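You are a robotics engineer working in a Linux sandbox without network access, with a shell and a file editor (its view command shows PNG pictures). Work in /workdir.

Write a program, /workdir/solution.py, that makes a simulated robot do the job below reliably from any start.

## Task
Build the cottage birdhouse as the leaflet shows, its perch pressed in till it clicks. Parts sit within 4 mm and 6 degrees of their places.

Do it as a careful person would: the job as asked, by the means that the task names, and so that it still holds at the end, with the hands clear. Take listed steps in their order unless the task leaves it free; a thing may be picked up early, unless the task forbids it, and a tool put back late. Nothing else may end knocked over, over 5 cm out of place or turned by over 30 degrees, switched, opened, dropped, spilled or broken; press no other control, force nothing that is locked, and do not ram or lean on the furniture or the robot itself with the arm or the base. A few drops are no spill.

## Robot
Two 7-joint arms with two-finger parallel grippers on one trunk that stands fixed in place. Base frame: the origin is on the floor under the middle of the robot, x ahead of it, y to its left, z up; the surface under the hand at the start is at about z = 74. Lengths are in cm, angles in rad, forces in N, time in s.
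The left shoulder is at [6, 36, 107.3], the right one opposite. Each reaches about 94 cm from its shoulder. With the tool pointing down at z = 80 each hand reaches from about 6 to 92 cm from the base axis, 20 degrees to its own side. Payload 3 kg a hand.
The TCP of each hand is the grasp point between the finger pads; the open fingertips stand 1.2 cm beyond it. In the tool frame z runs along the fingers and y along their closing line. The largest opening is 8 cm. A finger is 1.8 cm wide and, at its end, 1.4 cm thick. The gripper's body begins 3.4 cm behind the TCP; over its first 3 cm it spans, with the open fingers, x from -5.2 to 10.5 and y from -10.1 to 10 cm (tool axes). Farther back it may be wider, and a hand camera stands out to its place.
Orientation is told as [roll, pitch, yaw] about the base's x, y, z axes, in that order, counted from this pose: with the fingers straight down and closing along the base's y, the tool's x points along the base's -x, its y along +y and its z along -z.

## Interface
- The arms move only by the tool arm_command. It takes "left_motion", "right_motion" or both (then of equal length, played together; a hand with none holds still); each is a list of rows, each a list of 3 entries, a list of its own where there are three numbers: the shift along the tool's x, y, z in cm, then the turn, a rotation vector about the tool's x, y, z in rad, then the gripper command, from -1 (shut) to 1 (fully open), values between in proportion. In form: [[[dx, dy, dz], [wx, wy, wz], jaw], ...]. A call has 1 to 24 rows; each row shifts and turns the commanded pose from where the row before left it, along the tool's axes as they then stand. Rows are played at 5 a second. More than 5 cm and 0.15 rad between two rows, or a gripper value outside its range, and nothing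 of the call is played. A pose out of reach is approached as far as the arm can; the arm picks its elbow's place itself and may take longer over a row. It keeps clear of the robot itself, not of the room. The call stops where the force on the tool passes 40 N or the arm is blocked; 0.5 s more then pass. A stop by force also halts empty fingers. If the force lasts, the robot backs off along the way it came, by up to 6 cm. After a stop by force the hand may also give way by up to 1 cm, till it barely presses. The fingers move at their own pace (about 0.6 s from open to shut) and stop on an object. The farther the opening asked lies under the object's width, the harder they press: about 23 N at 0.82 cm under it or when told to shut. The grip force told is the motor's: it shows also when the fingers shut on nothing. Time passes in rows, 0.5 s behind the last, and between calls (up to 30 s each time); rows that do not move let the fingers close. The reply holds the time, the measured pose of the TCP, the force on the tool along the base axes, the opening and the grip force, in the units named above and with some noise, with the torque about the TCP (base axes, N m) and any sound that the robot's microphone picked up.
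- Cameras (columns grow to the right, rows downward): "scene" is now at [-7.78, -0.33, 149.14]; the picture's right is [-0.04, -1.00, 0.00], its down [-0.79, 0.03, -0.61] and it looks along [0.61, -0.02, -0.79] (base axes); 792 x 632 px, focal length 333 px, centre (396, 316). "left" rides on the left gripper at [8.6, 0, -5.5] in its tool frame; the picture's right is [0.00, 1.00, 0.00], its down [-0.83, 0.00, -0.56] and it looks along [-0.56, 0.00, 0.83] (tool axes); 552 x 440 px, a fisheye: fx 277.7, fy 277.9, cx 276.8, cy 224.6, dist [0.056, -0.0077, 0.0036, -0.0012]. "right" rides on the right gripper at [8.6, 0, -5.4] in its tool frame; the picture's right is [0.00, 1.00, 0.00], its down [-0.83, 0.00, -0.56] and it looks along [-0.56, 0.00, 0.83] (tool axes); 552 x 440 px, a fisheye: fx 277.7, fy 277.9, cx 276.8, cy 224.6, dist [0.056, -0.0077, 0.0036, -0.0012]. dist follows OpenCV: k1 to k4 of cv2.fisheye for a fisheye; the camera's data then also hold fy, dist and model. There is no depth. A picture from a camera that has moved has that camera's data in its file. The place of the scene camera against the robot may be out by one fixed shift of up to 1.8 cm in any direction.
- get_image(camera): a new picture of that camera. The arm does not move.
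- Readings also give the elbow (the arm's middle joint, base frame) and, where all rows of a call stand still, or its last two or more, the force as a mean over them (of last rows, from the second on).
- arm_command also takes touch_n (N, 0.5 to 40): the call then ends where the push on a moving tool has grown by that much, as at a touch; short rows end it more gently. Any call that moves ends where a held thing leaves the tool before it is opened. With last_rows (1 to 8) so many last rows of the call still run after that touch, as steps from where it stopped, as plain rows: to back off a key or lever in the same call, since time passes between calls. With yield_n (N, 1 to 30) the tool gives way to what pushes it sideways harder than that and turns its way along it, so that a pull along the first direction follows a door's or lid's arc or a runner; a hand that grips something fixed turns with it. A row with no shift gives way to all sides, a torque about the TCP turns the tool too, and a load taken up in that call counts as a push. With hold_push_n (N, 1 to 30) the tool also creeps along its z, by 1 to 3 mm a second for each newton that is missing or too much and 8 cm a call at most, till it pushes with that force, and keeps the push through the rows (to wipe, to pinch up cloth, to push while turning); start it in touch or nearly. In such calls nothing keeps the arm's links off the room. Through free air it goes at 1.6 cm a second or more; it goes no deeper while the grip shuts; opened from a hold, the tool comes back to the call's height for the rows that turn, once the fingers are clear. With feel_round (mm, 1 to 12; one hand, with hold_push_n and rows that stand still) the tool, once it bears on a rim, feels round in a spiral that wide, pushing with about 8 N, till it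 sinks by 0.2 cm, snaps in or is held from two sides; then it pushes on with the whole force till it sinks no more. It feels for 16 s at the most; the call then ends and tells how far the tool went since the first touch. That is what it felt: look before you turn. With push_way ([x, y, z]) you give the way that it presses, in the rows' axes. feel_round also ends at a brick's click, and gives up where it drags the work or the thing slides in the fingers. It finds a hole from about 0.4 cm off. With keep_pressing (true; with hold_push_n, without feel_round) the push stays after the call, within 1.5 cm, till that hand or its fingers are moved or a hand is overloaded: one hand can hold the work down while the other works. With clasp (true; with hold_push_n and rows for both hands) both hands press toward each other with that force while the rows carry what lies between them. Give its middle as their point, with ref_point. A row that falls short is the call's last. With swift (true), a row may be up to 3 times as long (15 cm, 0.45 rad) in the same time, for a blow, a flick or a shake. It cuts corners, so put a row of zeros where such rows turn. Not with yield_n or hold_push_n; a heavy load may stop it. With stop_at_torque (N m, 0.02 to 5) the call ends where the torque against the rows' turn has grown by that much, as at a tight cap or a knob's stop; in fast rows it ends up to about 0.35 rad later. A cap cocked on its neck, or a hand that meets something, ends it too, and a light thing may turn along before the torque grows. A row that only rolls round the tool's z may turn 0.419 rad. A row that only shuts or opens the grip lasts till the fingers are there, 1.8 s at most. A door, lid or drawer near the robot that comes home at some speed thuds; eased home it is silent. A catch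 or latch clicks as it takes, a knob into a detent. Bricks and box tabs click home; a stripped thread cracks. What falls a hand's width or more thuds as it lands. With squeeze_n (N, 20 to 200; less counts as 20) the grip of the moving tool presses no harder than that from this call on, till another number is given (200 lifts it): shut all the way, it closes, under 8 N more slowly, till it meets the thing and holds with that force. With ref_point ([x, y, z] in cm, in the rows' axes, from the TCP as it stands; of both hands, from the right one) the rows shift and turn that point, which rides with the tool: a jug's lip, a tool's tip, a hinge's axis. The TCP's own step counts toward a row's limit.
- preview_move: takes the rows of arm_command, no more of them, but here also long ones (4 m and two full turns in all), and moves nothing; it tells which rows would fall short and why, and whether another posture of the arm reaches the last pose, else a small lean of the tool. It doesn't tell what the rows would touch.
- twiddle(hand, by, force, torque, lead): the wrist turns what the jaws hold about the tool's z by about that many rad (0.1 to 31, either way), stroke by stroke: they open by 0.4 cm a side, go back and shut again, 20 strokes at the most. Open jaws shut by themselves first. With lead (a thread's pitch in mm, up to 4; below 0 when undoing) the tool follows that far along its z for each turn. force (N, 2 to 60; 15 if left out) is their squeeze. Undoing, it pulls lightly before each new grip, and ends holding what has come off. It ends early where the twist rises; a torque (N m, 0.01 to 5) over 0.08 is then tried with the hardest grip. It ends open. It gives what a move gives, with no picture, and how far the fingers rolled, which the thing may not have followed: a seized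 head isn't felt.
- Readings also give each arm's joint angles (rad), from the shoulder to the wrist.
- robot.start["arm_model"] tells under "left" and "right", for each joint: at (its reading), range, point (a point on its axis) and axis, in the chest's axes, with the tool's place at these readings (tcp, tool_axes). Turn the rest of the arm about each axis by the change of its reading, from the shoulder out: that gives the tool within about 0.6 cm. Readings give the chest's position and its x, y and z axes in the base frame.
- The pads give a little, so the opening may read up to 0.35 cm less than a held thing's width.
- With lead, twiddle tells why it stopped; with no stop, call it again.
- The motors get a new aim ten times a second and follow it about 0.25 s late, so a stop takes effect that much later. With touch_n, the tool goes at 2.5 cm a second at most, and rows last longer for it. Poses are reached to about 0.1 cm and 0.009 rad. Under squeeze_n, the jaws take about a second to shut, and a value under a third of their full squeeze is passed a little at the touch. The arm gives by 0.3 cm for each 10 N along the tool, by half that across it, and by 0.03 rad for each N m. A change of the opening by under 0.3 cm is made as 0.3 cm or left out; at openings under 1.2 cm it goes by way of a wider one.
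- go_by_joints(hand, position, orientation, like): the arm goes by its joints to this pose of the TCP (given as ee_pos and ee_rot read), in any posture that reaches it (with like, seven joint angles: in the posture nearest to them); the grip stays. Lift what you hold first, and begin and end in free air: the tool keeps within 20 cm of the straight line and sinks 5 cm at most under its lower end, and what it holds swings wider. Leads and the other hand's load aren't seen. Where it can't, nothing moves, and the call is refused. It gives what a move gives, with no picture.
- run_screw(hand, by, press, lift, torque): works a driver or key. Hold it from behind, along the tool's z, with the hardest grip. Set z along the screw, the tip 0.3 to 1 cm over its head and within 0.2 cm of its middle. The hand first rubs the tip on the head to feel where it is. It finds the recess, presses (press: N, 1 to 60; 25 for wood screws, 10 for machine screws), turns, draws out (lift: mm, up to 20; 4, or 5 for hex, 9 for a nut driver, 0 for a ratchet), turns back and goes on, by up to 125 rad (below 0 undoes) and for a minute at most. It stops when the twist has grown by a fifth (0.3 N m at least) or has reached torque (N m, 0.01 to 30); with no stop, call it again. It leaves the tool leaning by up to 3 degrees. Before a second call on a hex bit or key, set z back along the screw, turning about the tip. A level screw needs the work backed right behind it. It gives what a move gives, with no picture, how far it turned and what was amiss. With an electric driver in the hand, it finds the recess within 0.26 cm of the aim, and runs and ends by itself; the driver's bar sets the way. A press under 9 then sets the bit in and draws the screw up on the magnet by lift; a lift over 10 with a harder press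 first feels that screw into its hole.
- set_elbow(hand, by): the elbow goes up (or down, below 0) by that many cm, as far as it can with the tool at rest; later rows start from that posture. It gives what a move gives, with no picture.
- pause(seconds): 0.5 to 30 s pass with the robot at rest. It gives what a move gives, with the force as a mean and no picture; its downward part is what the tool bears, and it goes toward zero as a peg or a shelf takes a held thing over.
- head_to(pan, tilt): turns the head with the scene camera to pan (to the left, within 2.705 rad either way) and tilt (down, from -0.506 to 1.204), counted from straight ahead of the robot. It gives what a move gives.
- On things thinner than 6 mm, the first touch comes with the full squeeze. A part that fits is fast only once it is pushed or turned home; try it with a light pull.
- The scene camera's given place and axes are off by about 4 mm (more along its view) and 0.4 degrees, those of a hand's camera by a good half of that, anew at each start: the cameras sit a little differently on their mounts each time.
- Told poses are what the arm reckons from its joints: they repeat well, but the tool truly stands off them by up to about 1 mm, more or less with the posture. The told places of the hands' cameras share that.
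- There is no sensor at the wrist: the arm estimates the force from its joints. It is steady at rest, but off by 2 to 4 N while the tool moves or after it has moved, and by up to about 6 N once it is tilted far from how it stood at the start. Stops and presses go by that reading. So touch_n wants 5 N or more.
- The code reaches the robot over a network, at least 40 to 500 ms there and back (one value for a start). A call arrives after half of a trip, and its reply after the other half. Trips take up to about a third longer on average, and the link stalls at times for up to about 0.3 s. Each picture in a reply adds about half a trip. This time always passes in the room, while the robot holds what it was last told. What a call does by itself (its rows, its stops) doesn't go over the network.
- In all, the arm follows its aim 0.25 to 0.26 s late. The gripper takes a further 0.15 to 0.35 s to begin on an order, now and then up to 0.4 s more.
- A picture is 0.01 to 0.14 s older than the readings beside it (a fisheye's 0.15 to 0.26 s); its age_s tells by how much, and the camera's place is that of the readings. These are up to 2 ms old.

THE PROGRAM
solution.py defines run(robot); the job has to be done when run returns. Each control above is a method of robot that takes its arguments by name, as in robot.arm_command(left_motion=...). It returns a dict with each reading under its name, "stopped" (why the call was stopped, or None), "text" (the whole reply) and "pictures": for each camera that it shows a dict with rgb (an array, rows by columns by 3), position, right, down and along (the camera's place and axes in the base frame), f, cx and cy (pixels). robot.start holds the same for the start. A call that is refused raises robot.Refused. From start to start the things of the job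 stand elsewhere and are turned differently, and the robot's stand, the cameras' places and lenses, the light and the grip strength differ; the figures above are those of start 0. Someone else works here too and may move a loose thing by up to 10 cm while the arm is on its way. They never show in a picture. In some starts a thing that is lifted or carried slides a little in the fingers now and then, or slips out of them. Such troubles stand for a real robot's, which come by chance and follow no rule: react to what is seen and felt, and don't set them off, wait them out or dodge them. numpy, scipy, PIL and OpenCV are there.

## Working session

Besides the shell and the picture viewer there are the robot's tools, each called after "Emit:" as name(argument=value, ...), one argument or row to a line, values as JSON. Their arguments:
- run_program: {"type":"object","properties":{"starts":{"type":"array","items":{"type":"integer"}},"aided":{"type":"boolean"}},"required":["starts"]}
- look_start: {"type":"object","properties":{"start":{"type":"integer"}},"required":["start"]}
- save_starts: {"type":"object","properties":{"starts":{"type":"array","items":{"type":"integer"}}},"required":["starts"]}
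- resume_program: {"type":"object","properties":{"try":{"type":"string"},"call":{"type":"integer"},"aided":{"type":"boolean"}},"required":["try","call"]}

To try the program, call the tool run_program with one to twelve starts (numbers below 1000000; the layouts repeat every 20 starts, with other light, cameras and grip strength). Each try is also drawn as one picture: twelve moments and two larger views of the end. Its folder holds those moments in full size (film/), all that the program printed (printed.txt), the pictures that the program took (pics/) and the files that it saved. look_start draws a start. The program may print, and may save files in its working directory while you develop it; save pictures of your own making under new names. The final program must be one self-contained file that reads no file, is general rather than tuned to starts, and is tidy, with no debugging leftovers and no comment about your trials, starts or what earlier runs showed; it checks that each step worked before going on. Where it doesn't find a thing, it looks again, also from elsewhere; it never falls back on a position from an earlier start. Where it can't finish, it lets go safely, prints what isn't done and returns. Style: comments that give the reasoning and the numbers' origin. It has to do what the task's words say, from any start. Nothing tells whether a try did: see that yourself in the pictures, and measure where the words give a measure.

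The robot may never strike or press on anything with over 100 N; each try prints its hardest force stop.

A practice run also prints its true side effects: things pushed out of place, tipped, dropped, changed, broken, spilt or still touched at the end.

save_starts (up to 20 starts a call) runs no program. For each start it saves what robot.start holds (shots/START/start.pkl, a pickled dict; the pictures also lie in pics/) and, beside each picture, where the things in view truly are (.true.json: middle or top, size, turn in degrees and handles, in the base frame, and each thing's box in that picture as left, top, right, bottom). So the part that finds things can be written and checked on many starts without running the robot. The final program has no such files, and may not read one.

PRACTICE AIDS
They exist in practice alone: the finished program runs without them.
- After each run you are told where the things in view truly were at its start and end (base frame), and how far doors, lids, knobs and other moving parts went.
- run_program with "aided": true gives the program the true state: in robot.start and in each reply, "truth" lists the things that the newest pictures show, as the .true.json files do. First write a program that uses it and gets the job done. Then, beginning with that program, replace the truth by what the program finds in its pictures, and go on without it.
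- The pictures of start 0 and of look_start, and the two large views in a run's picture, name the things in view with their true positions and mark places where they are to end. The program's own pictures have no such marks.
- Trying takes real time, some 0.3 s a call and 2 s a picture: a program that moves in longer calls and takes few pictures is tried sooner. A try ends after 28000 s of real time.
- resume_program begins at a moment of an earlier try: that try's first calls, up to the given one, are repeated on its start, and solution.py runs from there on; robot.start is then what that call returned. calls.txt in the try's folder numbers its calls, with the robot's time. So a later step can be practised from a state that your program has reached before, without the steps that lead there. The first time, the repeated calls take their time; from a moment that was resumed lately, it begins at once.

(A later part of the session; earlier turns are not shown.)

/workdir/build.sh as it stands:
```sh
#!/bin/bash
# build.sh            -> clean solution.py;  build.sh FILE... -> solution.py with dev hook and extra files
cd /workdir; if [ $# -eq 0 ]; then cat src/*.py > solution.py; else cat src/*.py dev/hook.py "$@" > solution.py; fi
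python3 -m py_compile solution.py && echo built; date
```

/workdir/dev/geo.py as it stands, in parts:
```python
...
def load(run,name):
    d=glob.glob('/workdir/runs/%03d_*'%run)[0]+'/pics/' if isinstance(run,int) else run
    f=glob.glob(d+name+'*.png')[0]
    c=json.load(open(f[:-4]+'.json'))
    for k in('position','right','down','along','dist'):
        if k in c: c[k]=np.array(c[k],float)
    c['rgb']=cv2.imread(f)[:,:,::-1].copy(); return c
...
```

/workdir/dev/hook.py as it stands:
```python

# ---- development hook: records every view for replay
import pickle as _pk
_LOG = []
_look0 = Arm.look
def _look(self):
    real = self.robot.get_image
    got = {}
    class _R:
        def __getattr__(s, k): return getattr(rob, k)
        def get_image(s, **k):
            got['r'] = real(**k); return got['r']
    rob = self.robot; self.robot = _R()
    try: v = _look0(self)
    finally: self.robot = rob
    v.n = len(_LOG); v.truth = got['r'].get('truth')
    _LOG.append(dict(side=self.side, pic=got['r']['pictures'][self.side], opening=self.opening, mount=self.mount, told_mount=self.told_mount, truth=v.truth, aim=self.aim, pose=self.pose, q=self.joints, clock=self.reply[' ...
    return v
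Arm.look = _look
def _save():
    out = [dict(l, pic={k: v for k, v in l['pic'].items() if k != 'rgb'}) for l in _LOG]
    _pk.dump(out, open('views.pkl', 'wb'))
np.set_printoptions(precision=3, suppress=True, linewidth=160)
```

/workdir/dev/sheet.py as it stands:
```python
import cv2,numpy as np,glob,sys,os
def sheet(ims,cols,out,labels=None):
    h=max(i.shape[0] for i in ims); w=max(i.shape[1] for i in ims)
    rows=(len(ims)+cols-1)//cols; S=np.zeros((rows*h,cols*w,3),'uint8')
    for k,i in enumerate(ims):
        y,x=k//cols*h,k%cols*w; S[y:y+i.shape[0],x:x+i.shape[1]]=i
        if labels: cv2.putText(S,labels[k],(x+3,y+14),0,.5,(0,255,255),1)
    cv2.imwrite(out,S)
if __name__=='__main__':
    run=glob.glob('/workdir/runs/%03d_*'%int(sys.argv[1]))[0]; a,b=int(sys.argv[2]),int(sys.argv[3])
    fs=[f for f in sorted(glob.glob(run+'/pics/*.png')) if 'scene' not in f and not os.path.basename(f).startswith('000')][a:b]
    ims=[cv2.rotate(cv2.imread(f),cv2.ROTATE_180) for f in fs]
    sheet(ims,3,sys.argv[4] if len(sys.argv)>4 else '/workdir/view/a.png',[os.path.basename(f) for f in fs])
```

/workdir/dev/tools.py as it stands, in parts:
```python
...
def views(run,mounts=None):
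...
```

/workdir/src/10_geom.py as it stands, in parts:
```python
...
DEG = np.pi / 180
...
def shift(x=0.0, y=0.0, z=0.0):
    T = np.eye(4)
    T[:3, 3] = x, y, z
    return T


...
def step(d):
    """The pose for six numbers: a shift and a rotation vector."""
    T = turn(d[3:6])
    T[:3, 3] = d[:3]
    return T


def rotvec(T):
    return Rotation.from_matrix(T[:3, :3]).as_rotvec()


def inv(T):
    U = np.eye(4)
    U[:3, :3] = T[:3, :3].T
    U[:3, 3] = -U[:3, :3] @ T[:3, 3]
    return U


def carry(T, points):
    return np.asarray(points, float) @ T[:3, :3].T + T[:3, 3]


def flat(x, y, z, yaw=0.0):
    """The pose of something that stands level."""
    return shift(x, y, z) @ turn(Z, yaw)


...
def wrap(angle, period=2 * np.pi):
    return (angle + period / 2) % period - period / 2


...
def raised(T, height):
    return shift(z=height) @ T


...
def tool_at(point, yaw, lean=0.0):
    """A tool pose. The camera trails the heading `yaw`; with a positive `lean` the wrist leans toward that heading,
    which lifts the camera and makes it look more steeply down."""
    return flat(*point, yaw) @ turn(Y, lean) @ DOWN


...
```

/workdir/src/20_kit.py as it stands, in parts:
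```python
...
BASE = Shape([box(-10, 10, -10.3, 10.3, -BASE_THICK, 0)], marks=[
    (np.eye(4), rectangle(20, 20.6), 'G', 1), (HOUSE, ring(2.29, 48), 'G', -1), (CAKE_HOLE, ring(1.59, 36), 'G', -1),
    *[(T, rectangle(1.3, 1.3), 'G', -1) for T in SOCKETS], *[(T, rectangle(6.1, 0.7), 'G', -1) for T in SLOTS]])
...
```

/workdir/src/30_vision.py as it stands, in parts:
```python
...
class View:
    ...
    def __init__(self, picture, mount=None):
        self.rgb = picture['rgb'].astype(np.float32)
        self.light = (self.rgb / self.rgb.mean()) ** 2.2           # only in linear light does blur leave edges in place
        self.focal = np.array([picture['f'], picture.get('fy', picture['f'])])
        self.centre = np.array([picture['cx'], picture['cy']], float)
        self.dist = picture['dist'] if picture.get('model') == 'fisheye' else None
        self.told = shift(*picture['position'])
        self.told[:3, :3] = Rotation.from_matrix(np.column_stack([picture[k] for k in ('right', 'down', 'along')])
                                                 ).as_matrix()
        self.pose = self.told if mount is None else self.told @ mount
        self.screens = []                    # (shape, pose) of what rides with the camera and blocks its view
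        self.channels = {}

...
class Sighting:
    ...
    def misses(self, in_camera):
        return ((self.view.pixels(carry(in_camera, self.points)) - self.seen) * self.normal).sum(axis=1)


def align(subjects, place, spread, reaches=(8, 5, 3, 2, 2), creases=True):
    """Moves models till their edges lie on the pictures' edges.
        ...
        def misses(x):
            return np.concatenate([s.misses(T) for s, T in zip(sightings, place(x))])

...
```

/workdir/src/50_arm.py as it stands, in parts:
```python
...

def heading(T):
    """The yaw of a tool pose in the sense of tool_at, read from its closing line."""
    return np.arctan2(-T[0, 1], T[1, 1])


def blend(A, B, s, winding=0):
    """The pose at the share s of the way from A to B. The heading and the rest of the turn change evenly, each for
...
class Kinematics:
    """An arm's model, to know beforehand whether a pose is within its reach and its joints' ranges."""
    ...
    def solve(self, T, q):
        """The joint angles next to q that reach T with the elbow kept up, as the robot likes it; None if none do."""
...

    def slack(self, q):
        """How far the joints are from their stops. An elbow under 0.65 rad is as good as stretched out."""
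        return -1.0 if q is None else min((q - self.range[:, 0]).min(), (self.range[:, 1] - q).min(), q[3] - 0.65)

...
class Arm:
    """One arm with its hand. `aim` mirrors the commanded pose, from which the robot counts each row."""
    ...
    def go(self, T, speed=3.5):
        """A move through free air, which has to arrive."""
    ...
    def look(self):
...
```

View /workdir/view/a.png

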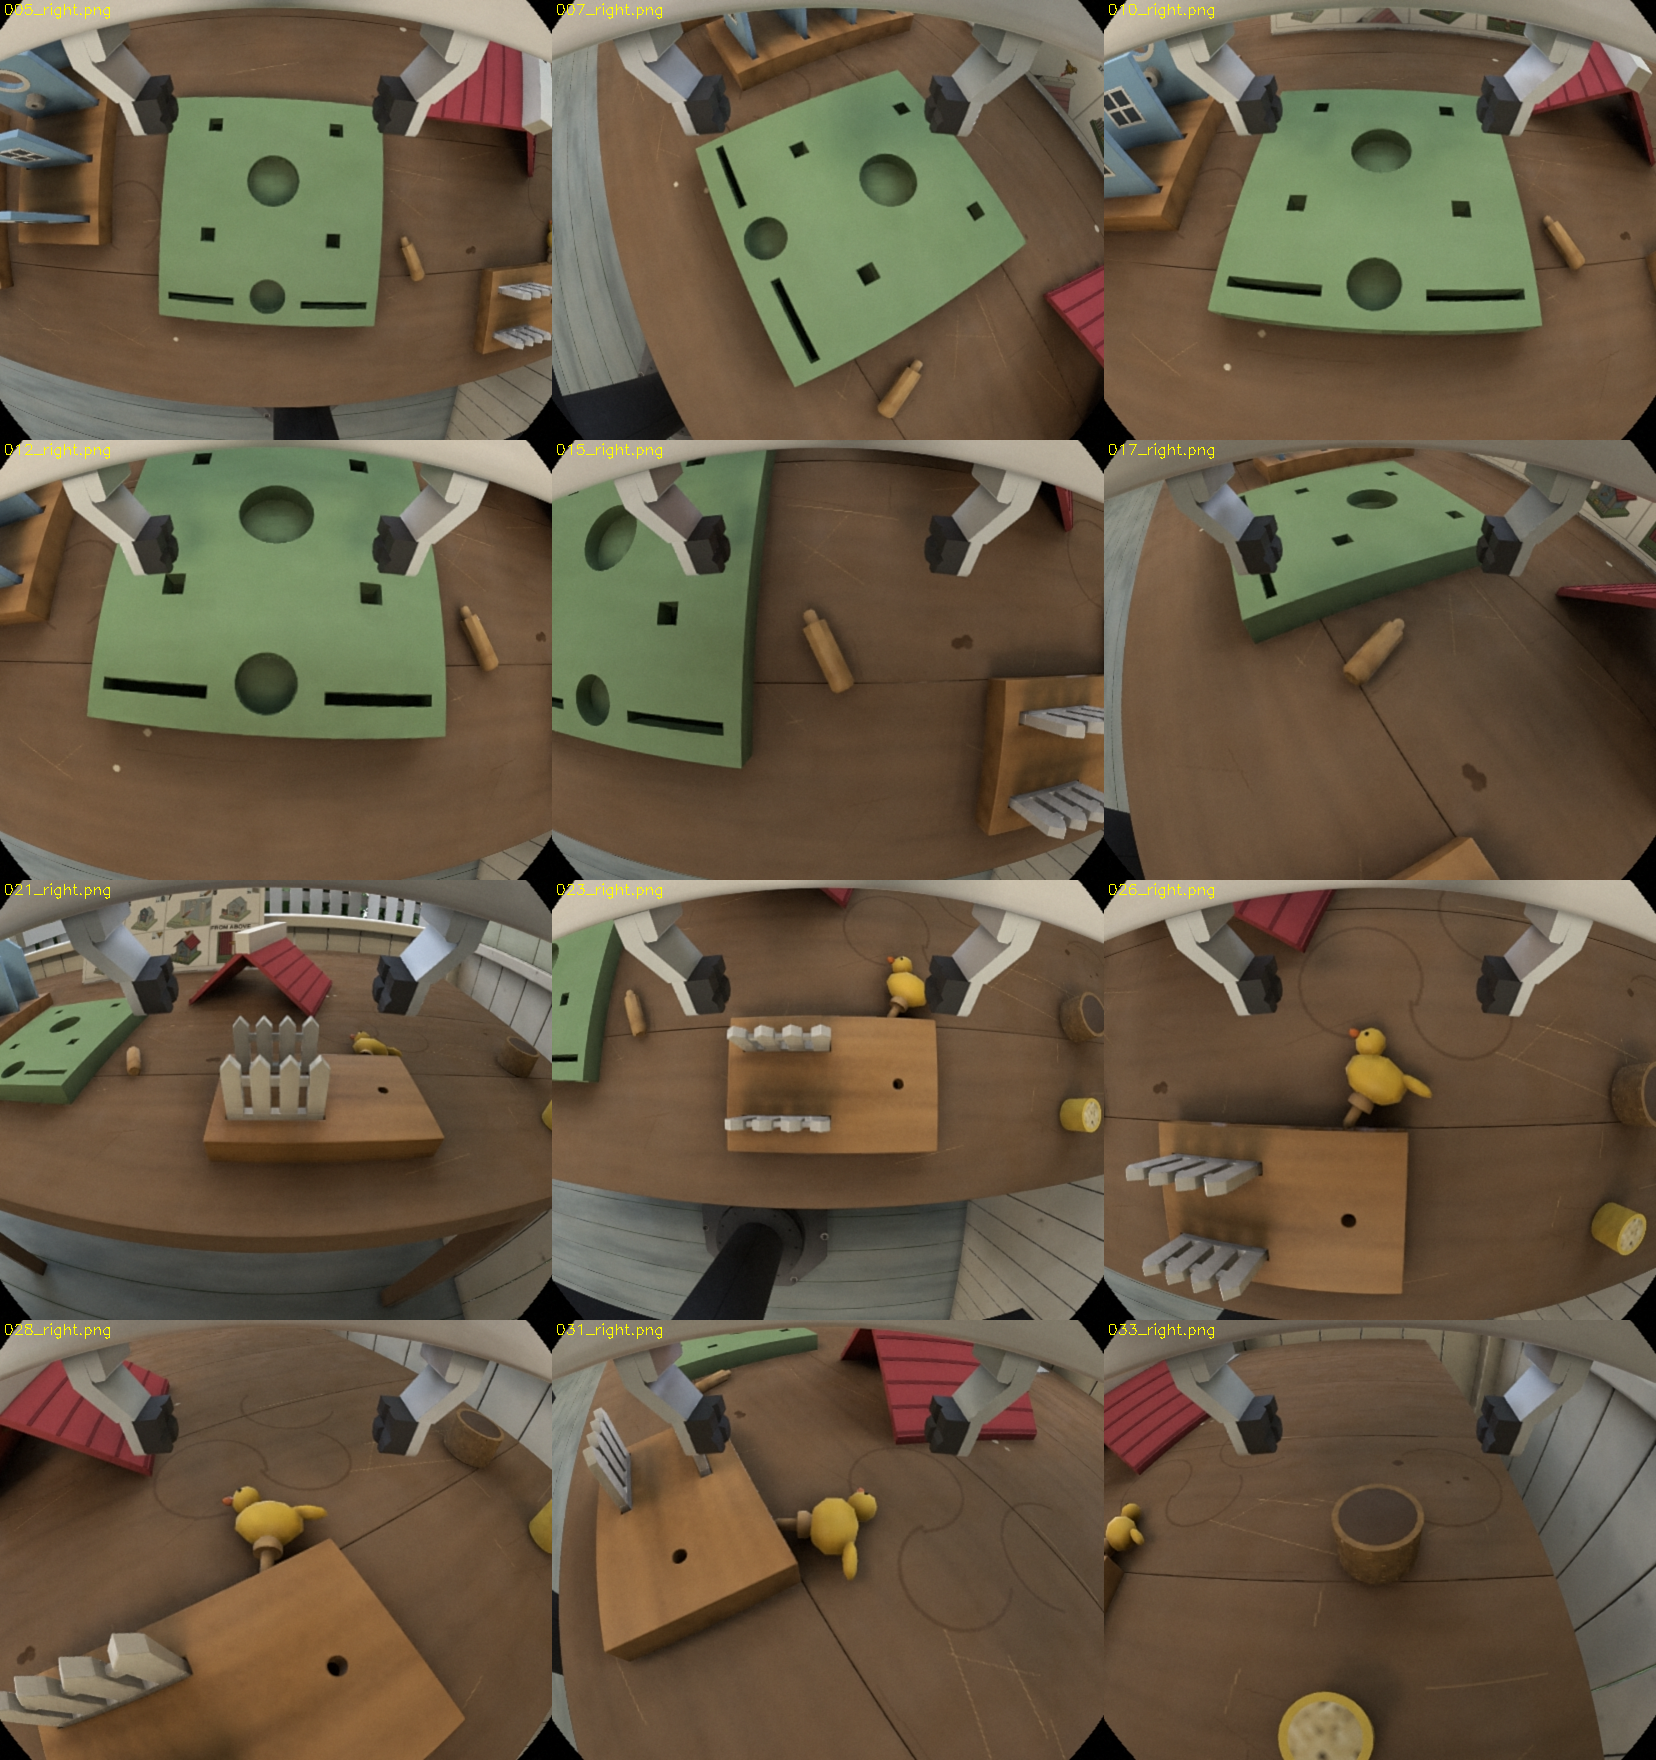

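View /workdir/view/b.png

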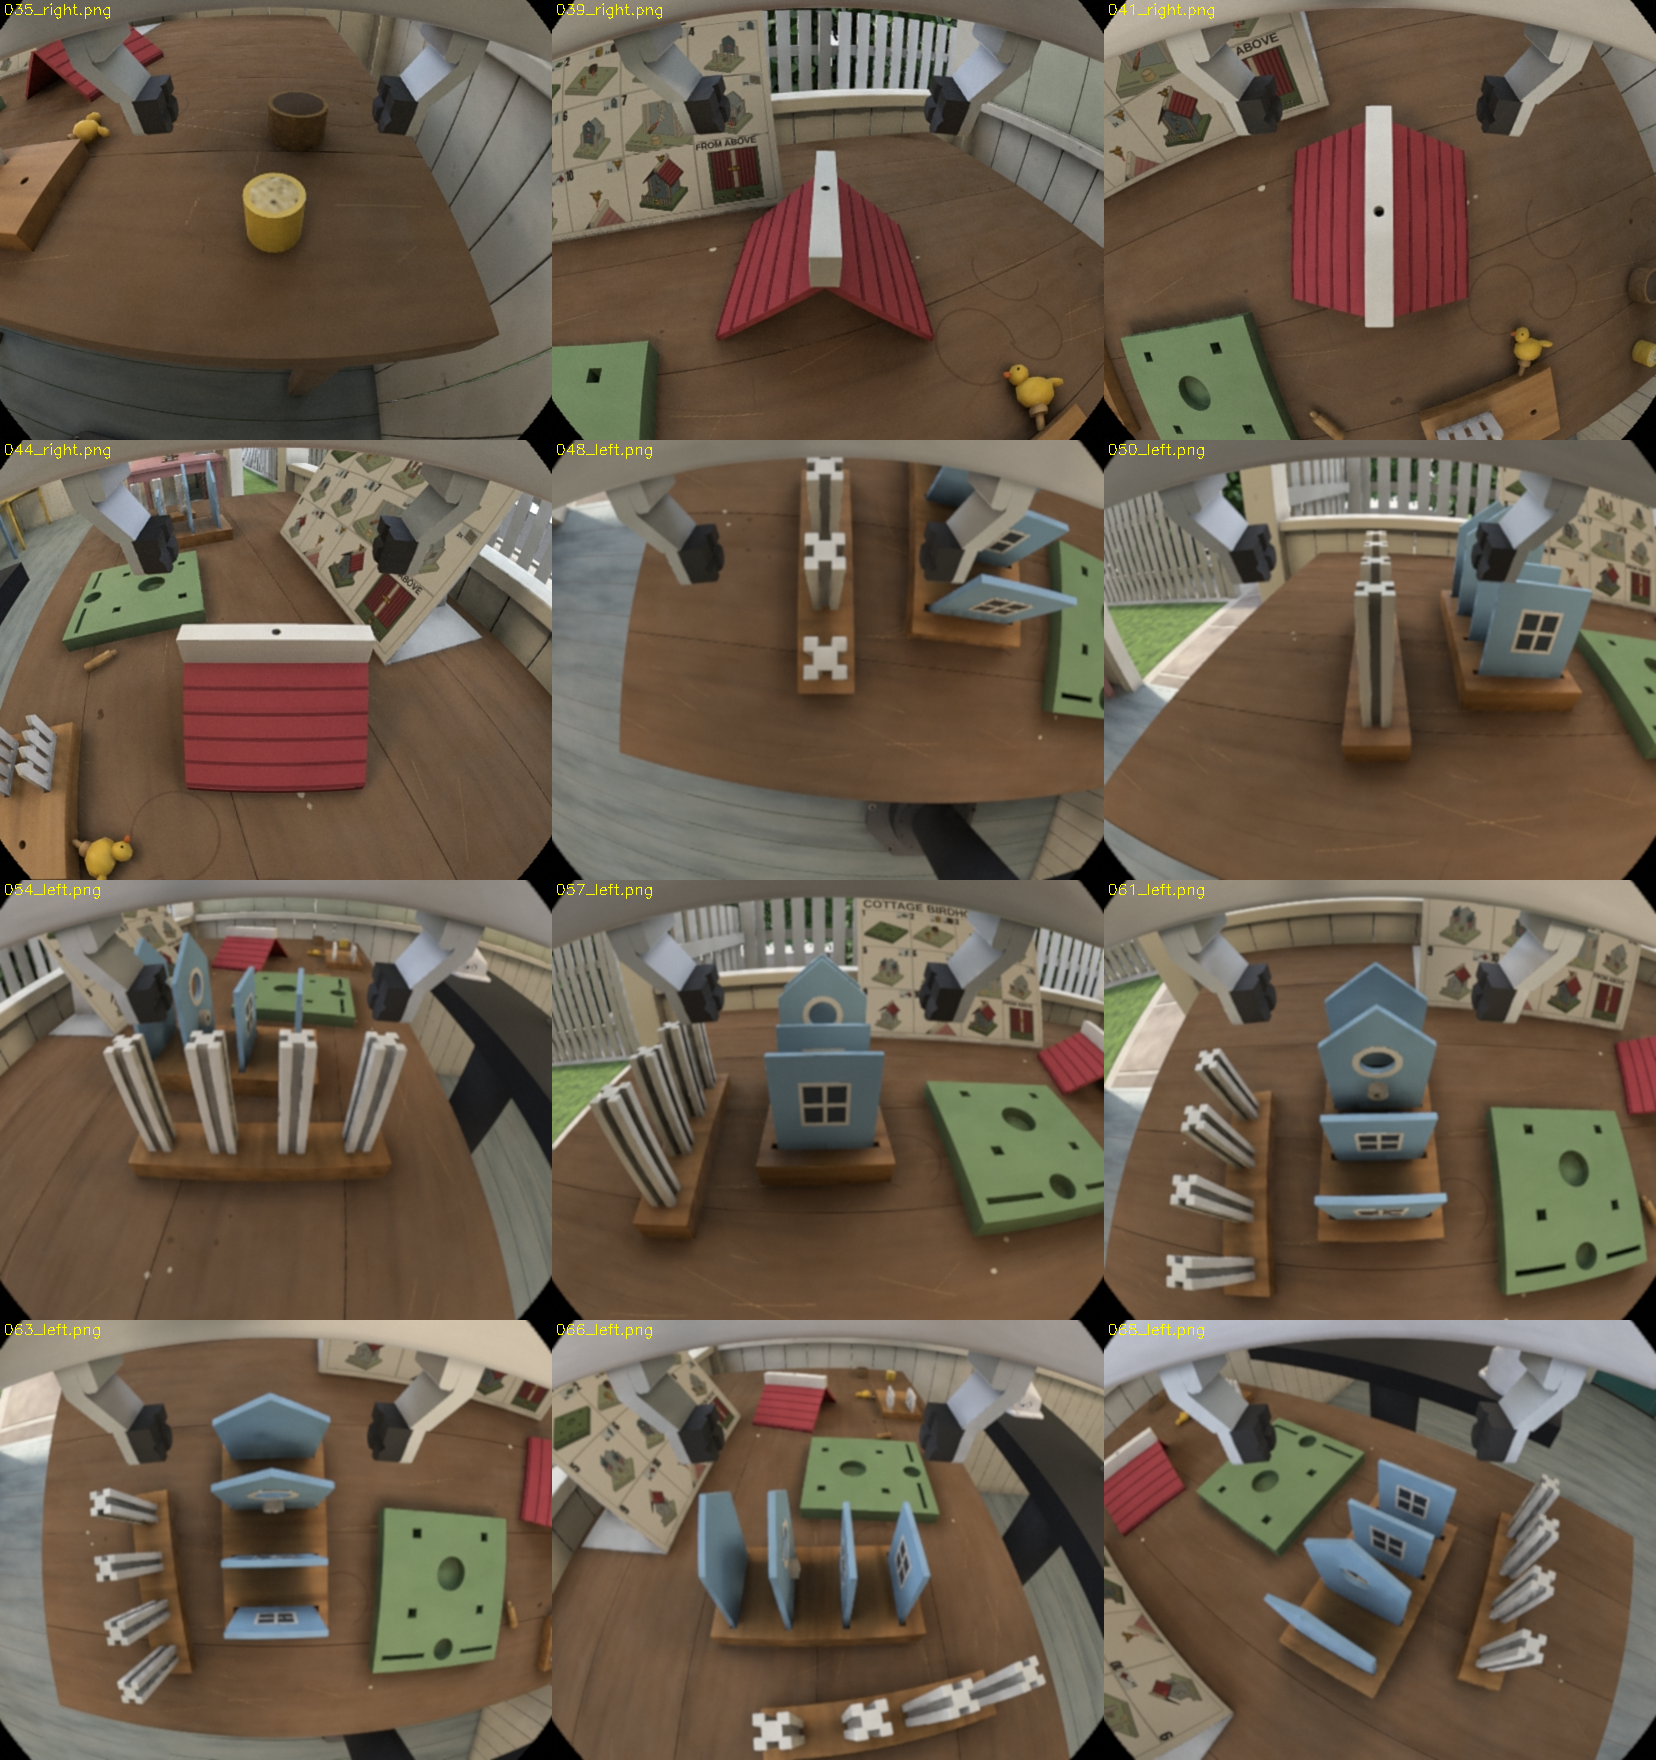

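```bash
cd /workdir; cat > dev/t3.py <<'E'
from tools import *
V=views(9); B=flat(57.9,8.6,76.2,-93*DEG)
for off in (0,.5,1.0):
  for side,vs in (('right',V[:8]),('left',V[8:16])):
    for v in vs: v.centre=np.array([v.log['pic']['cx'],v.log['pic']['cy']])-off
    def pl(x): return [inv(v.told@step(x[6:12]))@B@step(x[:6]) for v in vs]
    x,sup,S=align([(v,BASE,v.screens) for v in vs],pl,[.5,.5,.2,.002,.002,.03,.3,.3,.3,.006,.006,.006])
    m=np.concatenate([s.misses(T)[s.found] for s,T in zip(S,pl(x))]); m=m[abs(m)<1]
    print(off,side,x[:3],x[3:6]*1000,'mount',x[6:9],x[9:]*1000,'rms %.3f'%m.std())
s=pickle.load(open('/workdir/shots/6/start.pkl','rb'))
print(np.array(s['arm_model']['left']['range']).T, np.array(s['arm_model']['right']['range']).T)
print(np.array(s['arm_model']['left']['point']),s['arm_model']['left']['tcp'],s['arm_model']['left']['at'],np.array(s['arm_model']['left']['axis']))
for k in range(20):
    s=pickle.load(open(f'/workdir/shots/{k}/start.pkl','rb')); print(k,s['left_ee_pos'],s['right_ee_pos'],s['left_ee_rot'],s['right_ee_rot'],s['chest position'])
E
cd dev; python3 t3.py
```

```text
0 right [ 0.132 -0.145 -0.025] [0.622 0.897 5.694] mount [ 0.063 -0.294 -0.008] [ 0.221 -1.563 -1.983] rms 0.179
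0 left [-0.025 -0.034 -0.063] [0.732 0.316 7.159] mount [-0.227  0.012 -0.058] [-2.901  1.919  0.606] rms 0.200
0.5 right [ 0.132 -0.144 -0.022] [0.629 0.833 5.408] mount [ 0.06  -0.298 -0.009] [ 1.814 -3.256 -1.754] rms 0.177
0.5 left [-0.024 -0.034 -0.062] [0.663 0.362 6.769] mount [-0.229  0.009 -0.058] [-1.254  0.201  0.949] rms 0.199
1.0 right [ 0.133 -0.144 -0.018] [0.651 0.765 5.063] mount [ 0.057 -0.302 -0.011] [ 3.412 -4.97  -1.472] rms 0.176
1.0 left [-0.023 -0.034 -0.061] [0.601 0.409 6.305] mount [-0.232  0.005 -0.058] [ 0.396 -1.523  1.37 ] rms 0.198
[[-2.862 -1.728 -2.862  0.105 -2.862 -0.576 -3.648]
 [ 2.862  1.728  2.862  3.037  2.862  3.124  2.077]] [[-2.862 -1.728 -2.862  0.105 -2.862 -0.576 -3.648]
 [ 2.862  1.728  2.862  3.037  2.862  3.124  2.077]]
[[ 6.   36.    0.  ]
 [ 6.   36.    0.  ]
 [-2.48 35.59 30.44]
 [ 5.46 35.9  32.65]
 [42.47 37.41 19.59]
 [42.47 37.41 19.59]
 [51.25 37.78  8.87]] [51.23, 37.77, -1.13] [-0.04887, -0.27192, 0.00908, 2.39354, 0.00314, 1.02119, -0.04206] [[ 0.     0.    -1.   ]
 [-0.049  0.999  0.   ]
 [ 0.268  0.013 -0.963]
 [-0.04   0.999  0.003]
 [-0.851 -0.035  0.523]
 [-0.042  0.999 -0.   ]
 [ 0.001  0.     1.   ]]
0 [50.0, 33.39, 101.66] [57.86, -17.38, 108.78] [0.0, 0.0, 0.0] [0.0, 0.0, 0.0] [-0.0, -0.01, 107.29]
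1 [63.17, 19.53, 99.11] [57.72, -32.43, 102.21] [0.0, 0.0, 0.0] [0.0, -0.002, 0.0] [0.01, 0.01, 107.3]
2 [49.5, 31.73, 105.98] [61.88, -12.68, 98.73] [0.0, 0.0, 0.002] [0.0, 0.0, 0.0] [-0.01, -0.01, 107.29]
3 [57.51, 27.49, 99.75] [62.19, -25.8, 108.55] [0.0, 0.0, 0.0] [0.0, 0.0, 0.0] [-0.0, 0.01, 107.29]
4 [44.87, 29.38, 103.21] [63.91, -17.08, 101.19] [0.0, 0.0, 0.0] [0.0, 0.0, -0.002] [0.01, -0.01, 107.3]
5 [59.59, 28.59, 106.75] [54.15, -16.83, 107.46] [0.0, 0.0, -0.001] [0.0, -0.001, -0.002] [-0.0, -0.0, 107.29]
6 [51.25, 37.78, 106.17] [66.75, -11.93, 104.58] [0.0, 0.002, 0.0] [0.0, 0.0, 0.0] [-0.01, -0.01, 107.29]
7 [46.48, 30.29, 105.16] [40.57, -6.25, 107.07] [0.0, 0.0, 0.0] [0.0, 0.0, 0.0] [-0.0, 0.0, 107.29]
8 [59.04, 29.51, 109.04] [59.26, -20.36, 101.4] [0.0, 0.002, 0.0] [0.0, 0.0, 0.0] [-0.0, -0.0, 107.3]
9 [58.09, 28.57, 101.89] [64.69, -22.89, 101.06] [-0.002, 0.0, 0.005] [0.0, 0.0, 0.0] [0.01, -0.01, 107.29]
10 [49.69, 29.8, 103.06] [54.74, -15.4, 100.57] [0.0, 0.0, -0.002] [-0.002, 0.003, 0.0] [0.01, -0.0, 107.32]
11 [62.23, 31.01, 102.58] [50.82, -19.99, 108.95] [0.0, 0.0, -0.002] [0.0, 0.0, 0.0] [0.01, -0.01, 107.3]
12 [59.14, 36.24, 101.71] [48.21, -5.18, 100.05] [0.0, 0.0, 0.0] [0.0, 0.0, 0.0] [-0.01, -0.01, 107.3]
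13 [45.21, 25.98, 100.72] [51.74, -22.11, 108.05] [0.0, 0.0, 0.0] [0.002, -0.002, 0.002] [0.03, -0.0, 107.31]
14 [66.03, 22.55, 104.69] [59.78, -28.53, 104.54] [0.0, 0.0, 0.0] [0.0, 0.0, 0.002] [0.02, 0.0, 107.3]
15 [57.07, 37.98, 107.71] [56.52, -11.47, 100.43] [0.0, 0.0, 0.0] [0.0, 0.0, 0.0] [-0.0, -0.0, 107.3]
16 [49.22, 35.22, 106.46] [52.48, -12.54, 98.93] [0.0, 0.002, 0.0] [0.0, 0.0, 0.0] [-0.01, 0.01, 107.3]
17 [50.09, 15.69, 103.76] [47.82, -26.89, 99.38] [0.0, 0.0, -0.002] [0.0, 0.0, 0.0] [-0.0, 0.01, 107.3]
18 [50.94, 40.51, 107.19] [61.76, -10.85, 106.14] [0.0, 0.002, 0.0] [0.0, 0.0, 0.0] [0.01, -0.02, 107.29]
19 [44.24, 26.57, 100.71] [49.56, -18.76, 100.76] [0.0, 0.0, 0.0] [0.0, 0.0, 0.0] [-0.0, -0.0, 107.31]
```

```bash
cd /workdir; python3 - <<'E'
import re
s=open('src/30_vision.py').read()
s=s.replace("self.centre = np.array([picture['cx'], picture['cy']], float)","self.centre = np.array([picture['cx'], picture['cy']]) - 0.5   # told from the first pixel's corner")
open('src/30_vision.py','w').write(s)
s=open('src/50_arm.py').read()
s=s.replace('''    def slack(self, q):''','''    def posture(self, T):
        """Joint angles for T, sought from the arm's first posture swung round toward it; None if there are none."""
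        swing = np.arctan2(*(carry(T, (0, 0, -WRIST)) - self.shoulder)[1::-1]) - np.arctan2(
            *(self.tool[:3, 3] - self.shoulder)[1::-1])
        q, middle = self.at.copy(), self.range[6].mean()
        q[0] += swing * self.axes[0, 2]
        q[6] = middle + wrap(q[6] + (heading(T) - heading(self.tool) - swing) * self.axes[6, 2] - middle)
        return self.solve(T, np.clip(q, *self.range.T))

    def slack(self, q):''')
s=s.replace('''def heading(T):''','''WRIST = 20.7                                 # from the TCP back to the wrist's middle, as the arm's model has it


def heading(T):''',1)
open('src/50_arm.py','w').write(s)
E
cat > dev/t4.py <<'E'
from tools import *
s=pickle.load(open('/workdir/shots/6/start.pkl','rb'))
ch=shift(*s['chest position'])
K={k:Kinematics(s['arm_model'][k],ch) for k in('left','right')}
print(K['right'].axes)
D=DEG
def sl(a,T):
    q=K[a].posture(T); return '  -- ' if q is None else '%5.2f'%K[a].slack(q)
t=time.time()
for yaw in (-105,-90,-75,-45,0):
  for x,y in ((46,5),(46,-12),(52,-4),(54,-14),(60,0),(60,-10)):
    B=flat(x,y,76.2,yaw*D)
    o=[]
    o+=['gab',sl('left',B@tool_at((0,7.5,26),0)),sl('left',B@tool_at((0,7.5,26),np.pi))]
    o+=['win',sl('left',B@tool_at((5.5,.3,22),90*D,-40*D)),sl('left',B@tool_at((5.5,.3,11),90*D,-40*D)),sl('left',B@tool_at((-5.5,.3,11),90*D,-40*D))]
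    o+=['perch',sl('right',B@tool_at((0,-6.2,6.5),-90*D,45*D)),sl('right',B@tool_at((0,-6.2,6),90*D,-28*D))]
    o+=['back']+[sl('left',B@tool_at((0,9,6),h*D,-45*D)) for h in(-90,-60,-30)]
    o+=['fin',sl('right',B@tool_at((0,2.5,21),-90*D,-45*D)),sl('right',B@tool_at((0,2.5,21),90*D,-45*D)),sl('right',B@tool_at((0,2.5,21),0*D,80*D))]
    o+=['fen',sl('right',B@tool_at((-6,-8.3,3),90*D,-20*D)),sl('right',B@tool_at((6,-8.3,3),90*D,-20*D))]
    print(yaw,x,y,*o)
print(time.time()-t)
for p in ((27,18),(33,18),(45,10),(62,31)):
    print(p,[sl('left',tool_at((*p,86),h*D,l*D)) for h,l in((-90,-40),(90,-40),(-90,40),(90,40),(-90,0),(90,0))])
for p in ((29,-10),(34,-20),(49,1),(62,-9)):
    print('perch',p,[sl('right',tool_at((*p,75.5),h*D,l*D)) for h,l in((180,45),(153,45),(207,45),(0,-28),(27,-28),(-27,-28))])
E
cd dev; python3 t4.py
```

```text
[[ 0.     0.     1.   ]
 [-0.3    0.954  0.   ]
 [ 0.32   0.101  0.942]
 [-0.374  0.927  0.028]
 [ 0.833  0.349 -0.429]
 [-0.386  0.922 -0.   ]
 [ 0.     0.    -1.   ]]
-105 46 5 gab  1.01  0.16 win  0.34   --    --  perch  0.81  0.02 back  0.58  0.85  1.05 fin  0.96  0.05   --  fen  0.28  0.06
-105 46 -12 gab  0.89   --  win  0.46  0.16   --  perch  0.42   --  back   --   0.17  0.77 fin  0.98  0.00  0.40 fen  0.06   -- 
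-105 52 -4 gab  0.94  0.10 win  0.51  0.08   --  perch  0.70  0.03 back   --  -0.02  0.70 fin  0.89  0.08  0.66 fen  0.36  0.10
-105 54 -14 gab  0.41  0.01 win  0.67  0.45  0.26 perch  0.56   --  back   --    --   0.11 fin  0.94  0.07  0.64 fen  0.34   -- 
-105 60 0 gab  0.70  0.21 win  0.74  0.34  0.25 perch  0.96  0.33 back   --    --   0.22 fin  0.20  0.25  0.94 fen  0.57  0.46
-105 60 -10 gab  0.19  0.10 win  0.81  0.61  0.50 perch  0.78  0.22 back   --    --    --  fin  0.52  0.18  0.86 fen  0.57  0.43
-90 46 5 gab  0.97   --  win  0.25   --    --  perch  0.72  0.09 back  0.75  0.99  1.08 fin  0.77  0.12  0.73 fen  0.44  0.20
-90 46 -12 gab  0.95   --  win  0.33  0.12   --  perch  0.36   --  back   --   0.60  0.94 fin  0.85  0.00  0.54 fen  0.01   -- 
-90 52 -4 gab  0.99   --  win  0.38  0.10   --  perch  0.65  0.03 back   --   0.50  0.92 fin  0.72  0.13  0.79 fen  0.52  0.42
-90 54 -14 gab  0.51   --  win  0.50  0.33  0.13 perch  0.54   --  back   --    --   0.57 fin  0.82  0.05  0.79 fen  0.52  0.25
-90 60 0 gab  0.75   --  win  0.53  0.26  0.01 perch  0.83  0.53 back   --    --   0.60 fin   --   0.35  1.10 fen  0.81  0.61
-90 60 -10 gab  0.31   --  win  0.60  0.42  0.24 perch  0.66  0.46 back   --    --   0.28 fin  0.29  0.22  1.01 fen  0.65  0.44
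-75 46 5 gab  0.93   --  win  0.15   --    --  perch  0.68  0.10 back  0.94  1.09  0.93 fin  0.59  0.15  0.87 fen  0.62  0.43
-75 46 -12 gab  1.03   --  win  0.22  0.06   --  perch  0.25   --  back  0.46  0.90  1.04 fin  0.69   --   0.70 fen   --   0.11
-75 52 -4 gab  1.05   --  win  0.26  0.07   --  perch  0.43  0.27 back  0.31  0.81  1.02 fin  0.58  0.08  0.95 fen  0.51  0.33
-75 54 -14 gab  0.62   --  win  0.36  0.23  0.04 perch   --   0.15 back   --   0.39  0.85 fin  0.64   --   0.96 fen  0.34  0.25
-75 60 0 gab  0.81   --  win  0.39  0.19   --  perch  0.03  0.46 back   --   0.38  0.86 fin   --   0.52  1.09 fen  0.65  0.50
-75 60 -10 gab  0.44   --  win  0.45  0.31  0.12 perch   --   0.30 back   --    --   0.66 fin  0.07  0.29  1.15 fen  0.48  0.39
-45 46 5 gab  0.81  0.24 win   --    --    --  perch   --   0.23 back  1.04  0.82  0.69 fin  0.39  0.25  1.13 fen  0.37  0.36
-45 46 -12 gab  1.19  0.48 win   --    --    --  perch   --   0.42 back  1.01  1.05  0.89 fin  0.37  0.56  1.05 fen  0.11  0.17
-45 52 -4 gab  1.18  0.32 win  0.03   --    --  perch   --   0.23 back  0.96  1.10  0.99 fin  0.38  0.18  1.03 fen  0.32  0.41
-45 54 -14 gab  0.84  0.42 win  0.14  0.05   --  perch   --   0.16 back  0.68  0.96  0.81 fin  0.27  0.67  1.01 fen  0.26  0.45
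-45 60 0 gab  0.99  0.20 win  0.15  0.03   --  perch   --   0.40 back  0.64  0.96  1.05 fin   --   0.39  0.55 fen  0.49  0.57
-45 60 -10 gab  0.70  0.32 win  0.22  0.12   --  perch   --   0.36 back  0.40  0.87  0.92 fin  0.19  0.57  0.67 fen  0.41  0.56
0 46 5 gab  0.62  0.62 win   --    --   0.10 perch  0.71  0.69 back  0.53  0.47   --  fin   --   0.77  0.28 fen  0.53  0.80
0 46 -12 gab  0.98  0.98 win   --    --   0.10 perch  0.49  0.47 back  0.79  0.34   --  fin   --   0.49  0.81 fen  0.34  0.62
0 52 -4 gab  0.96  0.96 win   --    --   0.03 perch  0.73  0.70 back  0.80  0.62   --  fin   --   0.76  0.09 fen  0.54  0.86
0 54 -14 gab  1.11  1.11 win   --    --    --  perch  0.71  0.67 back  1.03  0.55  0.03 fin   --   0.70  0.28 fen  0.50  0.85
0 60 0 gab  1.14  0.99 win   --    --    --  perch  1.00  0.98 back  0.99  0.94   --  fin   --   1.06   --  fen  0.79  1.00
0 60 -10 gab  1.01  1.01 win   --    --    --  perch  0.91  0.88 back  1.08  0.73  0.05 fin   --   0.93   --  fen  0.68  1.07
1.2414138317108154
(27, 18) ['  -- ', ' 0.22', ' 0.30', '  -- ', '  -- ', '  -- ']
(33, 18) [' 0.10', ' 0.16', ' 0.42', ' 0.10', ' 0.07', '  -- ']
(45, 10) [' 0.51', ' 0.04', ' 0.89', ' 0.51', ' 0.53', '  -- ']
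(62, 31) [' 0.95', '  -- ', ' 1.03', ' 0.95', ' 0.86', ' 0.41']
perch (29, -10) [' 0.31', ' 0.40', ' 0.22', '  -- ', '  -- ', '  -- ']
perch (34, -20) [' 0.20', ' 0.28', '  -- ', '  -- ', '  -- ', '  -- ']
perch (49, 1) [' 0.83', ' 0.96', '  -- ', ' 0.27', ' 0.24', '  -- ']
perch (62, -9) [' 0.11', ' 0.92', '  -- ', ' 0.45', ' 0.33', ' 0.29']
```

```bash
cd /workdir; cat > dev/e2.py <<'E'
def run(robot):
    A={k:Arm(robot,k) for k in('left','right')}; D=DEG
    A['left'].go(tool_at((40,45,110),0)); A['right'].go(tool_at((40,-45,110),0))
    seen=set()
    def sl(a,T):
        arm=A[a]; H=raised(T,8)
        for w in (0,-1 if wrap(heading(H)-heading(arm.aim))>0 else 1):
            if w and abs(wrap(heading(H)-heading(arm.aim)))<1.5: break
            P=[arm.aim]+[blend(arm.aim,H,k/10,w) for k in range(1,11)]+[T]
            rows=[[(inv(a_)@b)[:3,3].tolist(),rotvec(inv(a_)@b).tolist(),1] for a_,b in zip(P,P[1:])]
            t=robot.preview_move(**{a+'_motion':rows})['text']
            if 'every row is in reach' in t: return 'ok'
            if len(seen)<4 and t not in seen: seen.add(t); print(t[:500])
        return '--'
    for yaw in (-90,-70,0):
      for x,y in ((46,5),(46,-12),(52,-4),(54,-14),(60,0),(60,-10)):
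        B=flat(x,y,76.2,yaw*D)
        o=[]
        o+=['gab',sl('left',B@tool_at((0,7.5,20),0))]
        o+=['win',sl('left',B@tool_at((5.5,.3,11),90*D,-40*D)),sl('left',B@tool_at((-5.5,.3,11),90*D,-40*D)),sl('left',B@tool_at((5.5,.3,11),-90*D,40*D)),sl('left',B@tool_at((-5.5,.3,11),-90*D,40*D))]
        o+=['perch',sl('right',B@tool_at((0,-6.2,6.5),-90*D,45*D)),sl('right',B@tool_at((0,-6.2,6),90*D,-28*D))]
        o+=['back']+[sl('left',B@tool_at((0,9,6),h*D,-45*D)) for h in(-90,-45)]
        o+=['fin',sl('right',B@tool_at((0,2.5,21),-90*D,-45*D)),sl('right',B@tool_at((0,2.5,21),0*D,80*D))]
        o+=['fen',sl('right',B@tool_at((-6,-8.3,3),90*D,-20*D)),sl('right',B@tool_at((6,-8.3,3),90*D,-20*D))]
        print(yaw,x,y,*o)
    for p in ((27,18),(33,18),(45,10),(62,31)):
        print(p,[sl('left',tool_at((*p,86),h*D,l*D)) for h,l in((-90,-40),(90,-40),(-90,40),(90,40),(-90,0),(90,0))])
    for p in ((29,-10),(34,-20),(49,1),(62,-9)):
        print('perch',p,[sl('right',tool_at((*p,75.5),h*D,l*D)) for h,l in((180,45),(153,45),(207,45),(0,-28),(27,-28),(-27,-28),(0,0))])
E
./build.sh dev/e2.py
```

```text
built
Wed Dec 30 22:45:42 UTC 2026
```

Emit:
run_program(
  starts=[6],
  aided=true,
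)

```text
start 6: the program ran to its end; ended at 53 s after 319 calls; force stops 0; side effects: none; picture: runs/010_start6/film.png
truly, at the start (base frame, cm): birdhouse base middle [57.9, 8.6, 75.1], turned -93.0 degrees; nest plug middle [53.3, -47.2, 75.5], turned -28.0 degrees; seed cake middle [43.9, -45.5, 75.5], turned -138.0 degrees; corner post middle [50.7, 44.5, 80.8], turned -83.0 degrees; corner post middle [56.4, 45.3, 80.8], turned -83.0 degrees; corner post middle [62.2, 46.0, 80.8], turned -83.0 degrees; corner post middle [67.9, 46.7, 80.8], turned -83.0 degrees; window wall middle [56.8, 31.2, 80.3], turned -89.0 degrees; window wall middle [62.8, 31.4, 80.3], turned -89.0 degrees; entrance wall middle [68.4, 31.5, 82.9], turned -89.0 degrees; gable wall middle [74.6, 31.6, 82.9], turned -89.0 degrees; picket fence middle [44.0, -19.2, 77.4], turned -91.0 degrees; picket fence middle [49.2, -19.2, 77.4], turned -91.0 degrees; birdhouse roof middle [72.2, -17.8, 79.0], turned -109.0 degrees; carved finch middle [53.6, -28.5, 74.9], turned 58.0 degrees; perch middle [53.2, -5.2, 74.6], turned -65.0 degrees
truly, at the end (base frame, cm): birdhouse base middle [57.9, 8.6, 75.1], turned -93.0 degrees; nest plug middle [53.3, -47.2, 75.5], turned -28.0 degrees; seed cake middle [43.9, -45.5, 75.5], turned -138.0 degrees; corner post middle [50.7, 44.5, 80.8], turned -83.0 degrees; corner post middle [56.4, 45.3, 80.8], turned -83.0 degrees; corner post middle [62.2, 46.0, 80.8], turned -83.0 degrees; corner post middle [67.9, 46.7, 80.8], turned -83.0 degrees; window wall middle [56.8, 31.2, 80.3], turned -89.0 degrees; window wall middle [62.8, 31.4, 80.3], turned -89.0 degrees; entrance wall middle [68.4, 31.5, 82.9], turned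 -89.0 degrees; gable wall middle [74.6, 31.6, 82.9], turned -89.0 degrees; picket fence middle [44.0, -19.2, 77.4], turned -91.0 degrees; picket fence middle [49.2, -19.2, 77.4], turned -91.0 degrees; birdhouse roof middle [72.2, -17.8, 79.0], turned -109.0 degrees; carved finch middle [53.6, -28.5, 74.9], turned 58.0 degrees; perch middle [53.2, -5.2, 74.6], turned -65.0 degrees
rad; another posture of the arm reaches the last pose)
-90 46 5 gab ok win ok ok ok ok perch ok ok back ok ok fin ok ok fen ok ok
left hand would fall short: row 10, 11 (row 10: the arm is stretched; short by 0.5 cm and 0.035 rad; no clear posture reaches the last pose from here; it does with the tool turned by [-0.14, -0.192, 0.122] rad about the base axes)
left hand would fall short: row 8, 9, 10, 11 (row 8: joint 2, 7 at its end (1 is at the shoulder); short by 5.2 cm and 0.262 rad; no clear posture reaches the last pose from here; it does with the tool turned by [-0.14, -0.192, 0.122] rad about the base axes)
right hand would fall short: row 9, 10, 11 (row 9: joint 2, 7 at its end (1 is at the shoulder); short by 0.5 cm and 0.035 rad; another posture of the arm reaches the last pose)
-90 46 -12 gab ok win ok ok ok ok perch ok ok back -- ok fin ok ok fen ok ok
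-90 52 -4 gab ok win ok ok ok ok perch ok ok back -- ok fin ok ok fen ok ok
-90 54 -14 gab ok win ok ok ok ok perch ok ok back -- ok fin ok ok fen ok ok
-90 60 0 gab ok win ok ok ok ok perch ok ok back -- ok fin -- ok fen ok ok
-90 60 -10 gab ok win ok ok ok ok perch ok ok back -- -- fin ok ok fen ok ok
-70 46 5 gab ok win ok ok ok ok perch ok ok back ok ok fin ok ok fen ok ok
-70 46 -12 gab ok win ok ok ok ok perch ok ok back ok ok fin ok ok fen ok ok
-70 52 -4 gab ok win ok ok ok ok perch ok ok back ok ok fin ok ok fen ok ok
-70 54 -14 gab ok win ok ok ok ok perch ok ok back -- ok fin ok ok fen ok ok
-70 60 0 gab ok win ok ok ok ok perch ok ok back -- ok fin -- ok fen ok ok
-70 60 -10 gab ok win ok ok ok ok perch ok ok back -- ok fin -- ok fen ok ok
0 46 5 gab ok win ok ok ok ok perch ok ok back ok ok fin ok ok fen ok ok
0 46 -12 gab ok win ok ok ok ok perch ok ok back ok ok fin ok ok fen ok ok
0 52 -4 gab ok win ok ok ok ok perch ok ok back ok ok fin ok ok fen ok ok
0 54 -14 gab ok win -- ok -- ok perch ok ok back ok ok fin ok ok fen ok ok
0 60 0 gab ok win ok ok ok ok perch ok ok back ok ok fin ok -- fen ok ok
0 60 -10 gab ok win -- ok -- ok perch ok ok back ok ok fin ok -- fen ok ok
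(27, 18) ['--', 'ok', 'ok', '--', 'ok', 'ok']
(33, 18) ['ok', 'ok', 'ok', 'ok', 'ok', 'ok']
(45, 10) ['ok', 'ok', 'ok', 'ok', 'ok', 'ok']
(62, 31) ['ok', 'ok', 'ok', 'ok', 'ok', 'ok']
perch (29, -10) ['ok', 'ok', 'ok', '--', '--', 'ok', 'ok']
perch (34, -20) ['ok', 'ok', '--', '--', '--', 'ok', 'ok']
perch (49, 1) ['ok', 'ok', 'ok', 'ok', 'ok', 'ok', 'ok']
perch (62, -9) ['ok', 'ok', 'ok', 'ok', 'ok', 'ok', 'ok']
```

```bash
cd /workdir
cp src/50_arm.py dev/old_arm.py
cat > dev/e3.py <<'E'
def run(robot):
    L,R=Arm(robot,'left'),Arm(robot,'right')
    def over(A,x,y):
        T=tool_at((0,0,0),0,22*DEG); return shift(*(np.array([x,y,118])-(T@A.told_mount)[:3,3]))@T
    L.go(over(L,42,34),4.5); L.look()
    R.go(over(R,52,-10),4.5); R.look()
    R.go(over(R,42,-38),4.5); R.look()
    L.go(over(L,55,18),4.5); L.look()
    L.go(tool_at((38,45,112),0),4.5); R.go(tool_at((38,-45,112),0),4.5)
    robot.get_image(camera='scene')
    _save()
E
./build.sh dev/e3.py
```

```text
built
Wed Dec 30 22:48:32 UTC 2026
```

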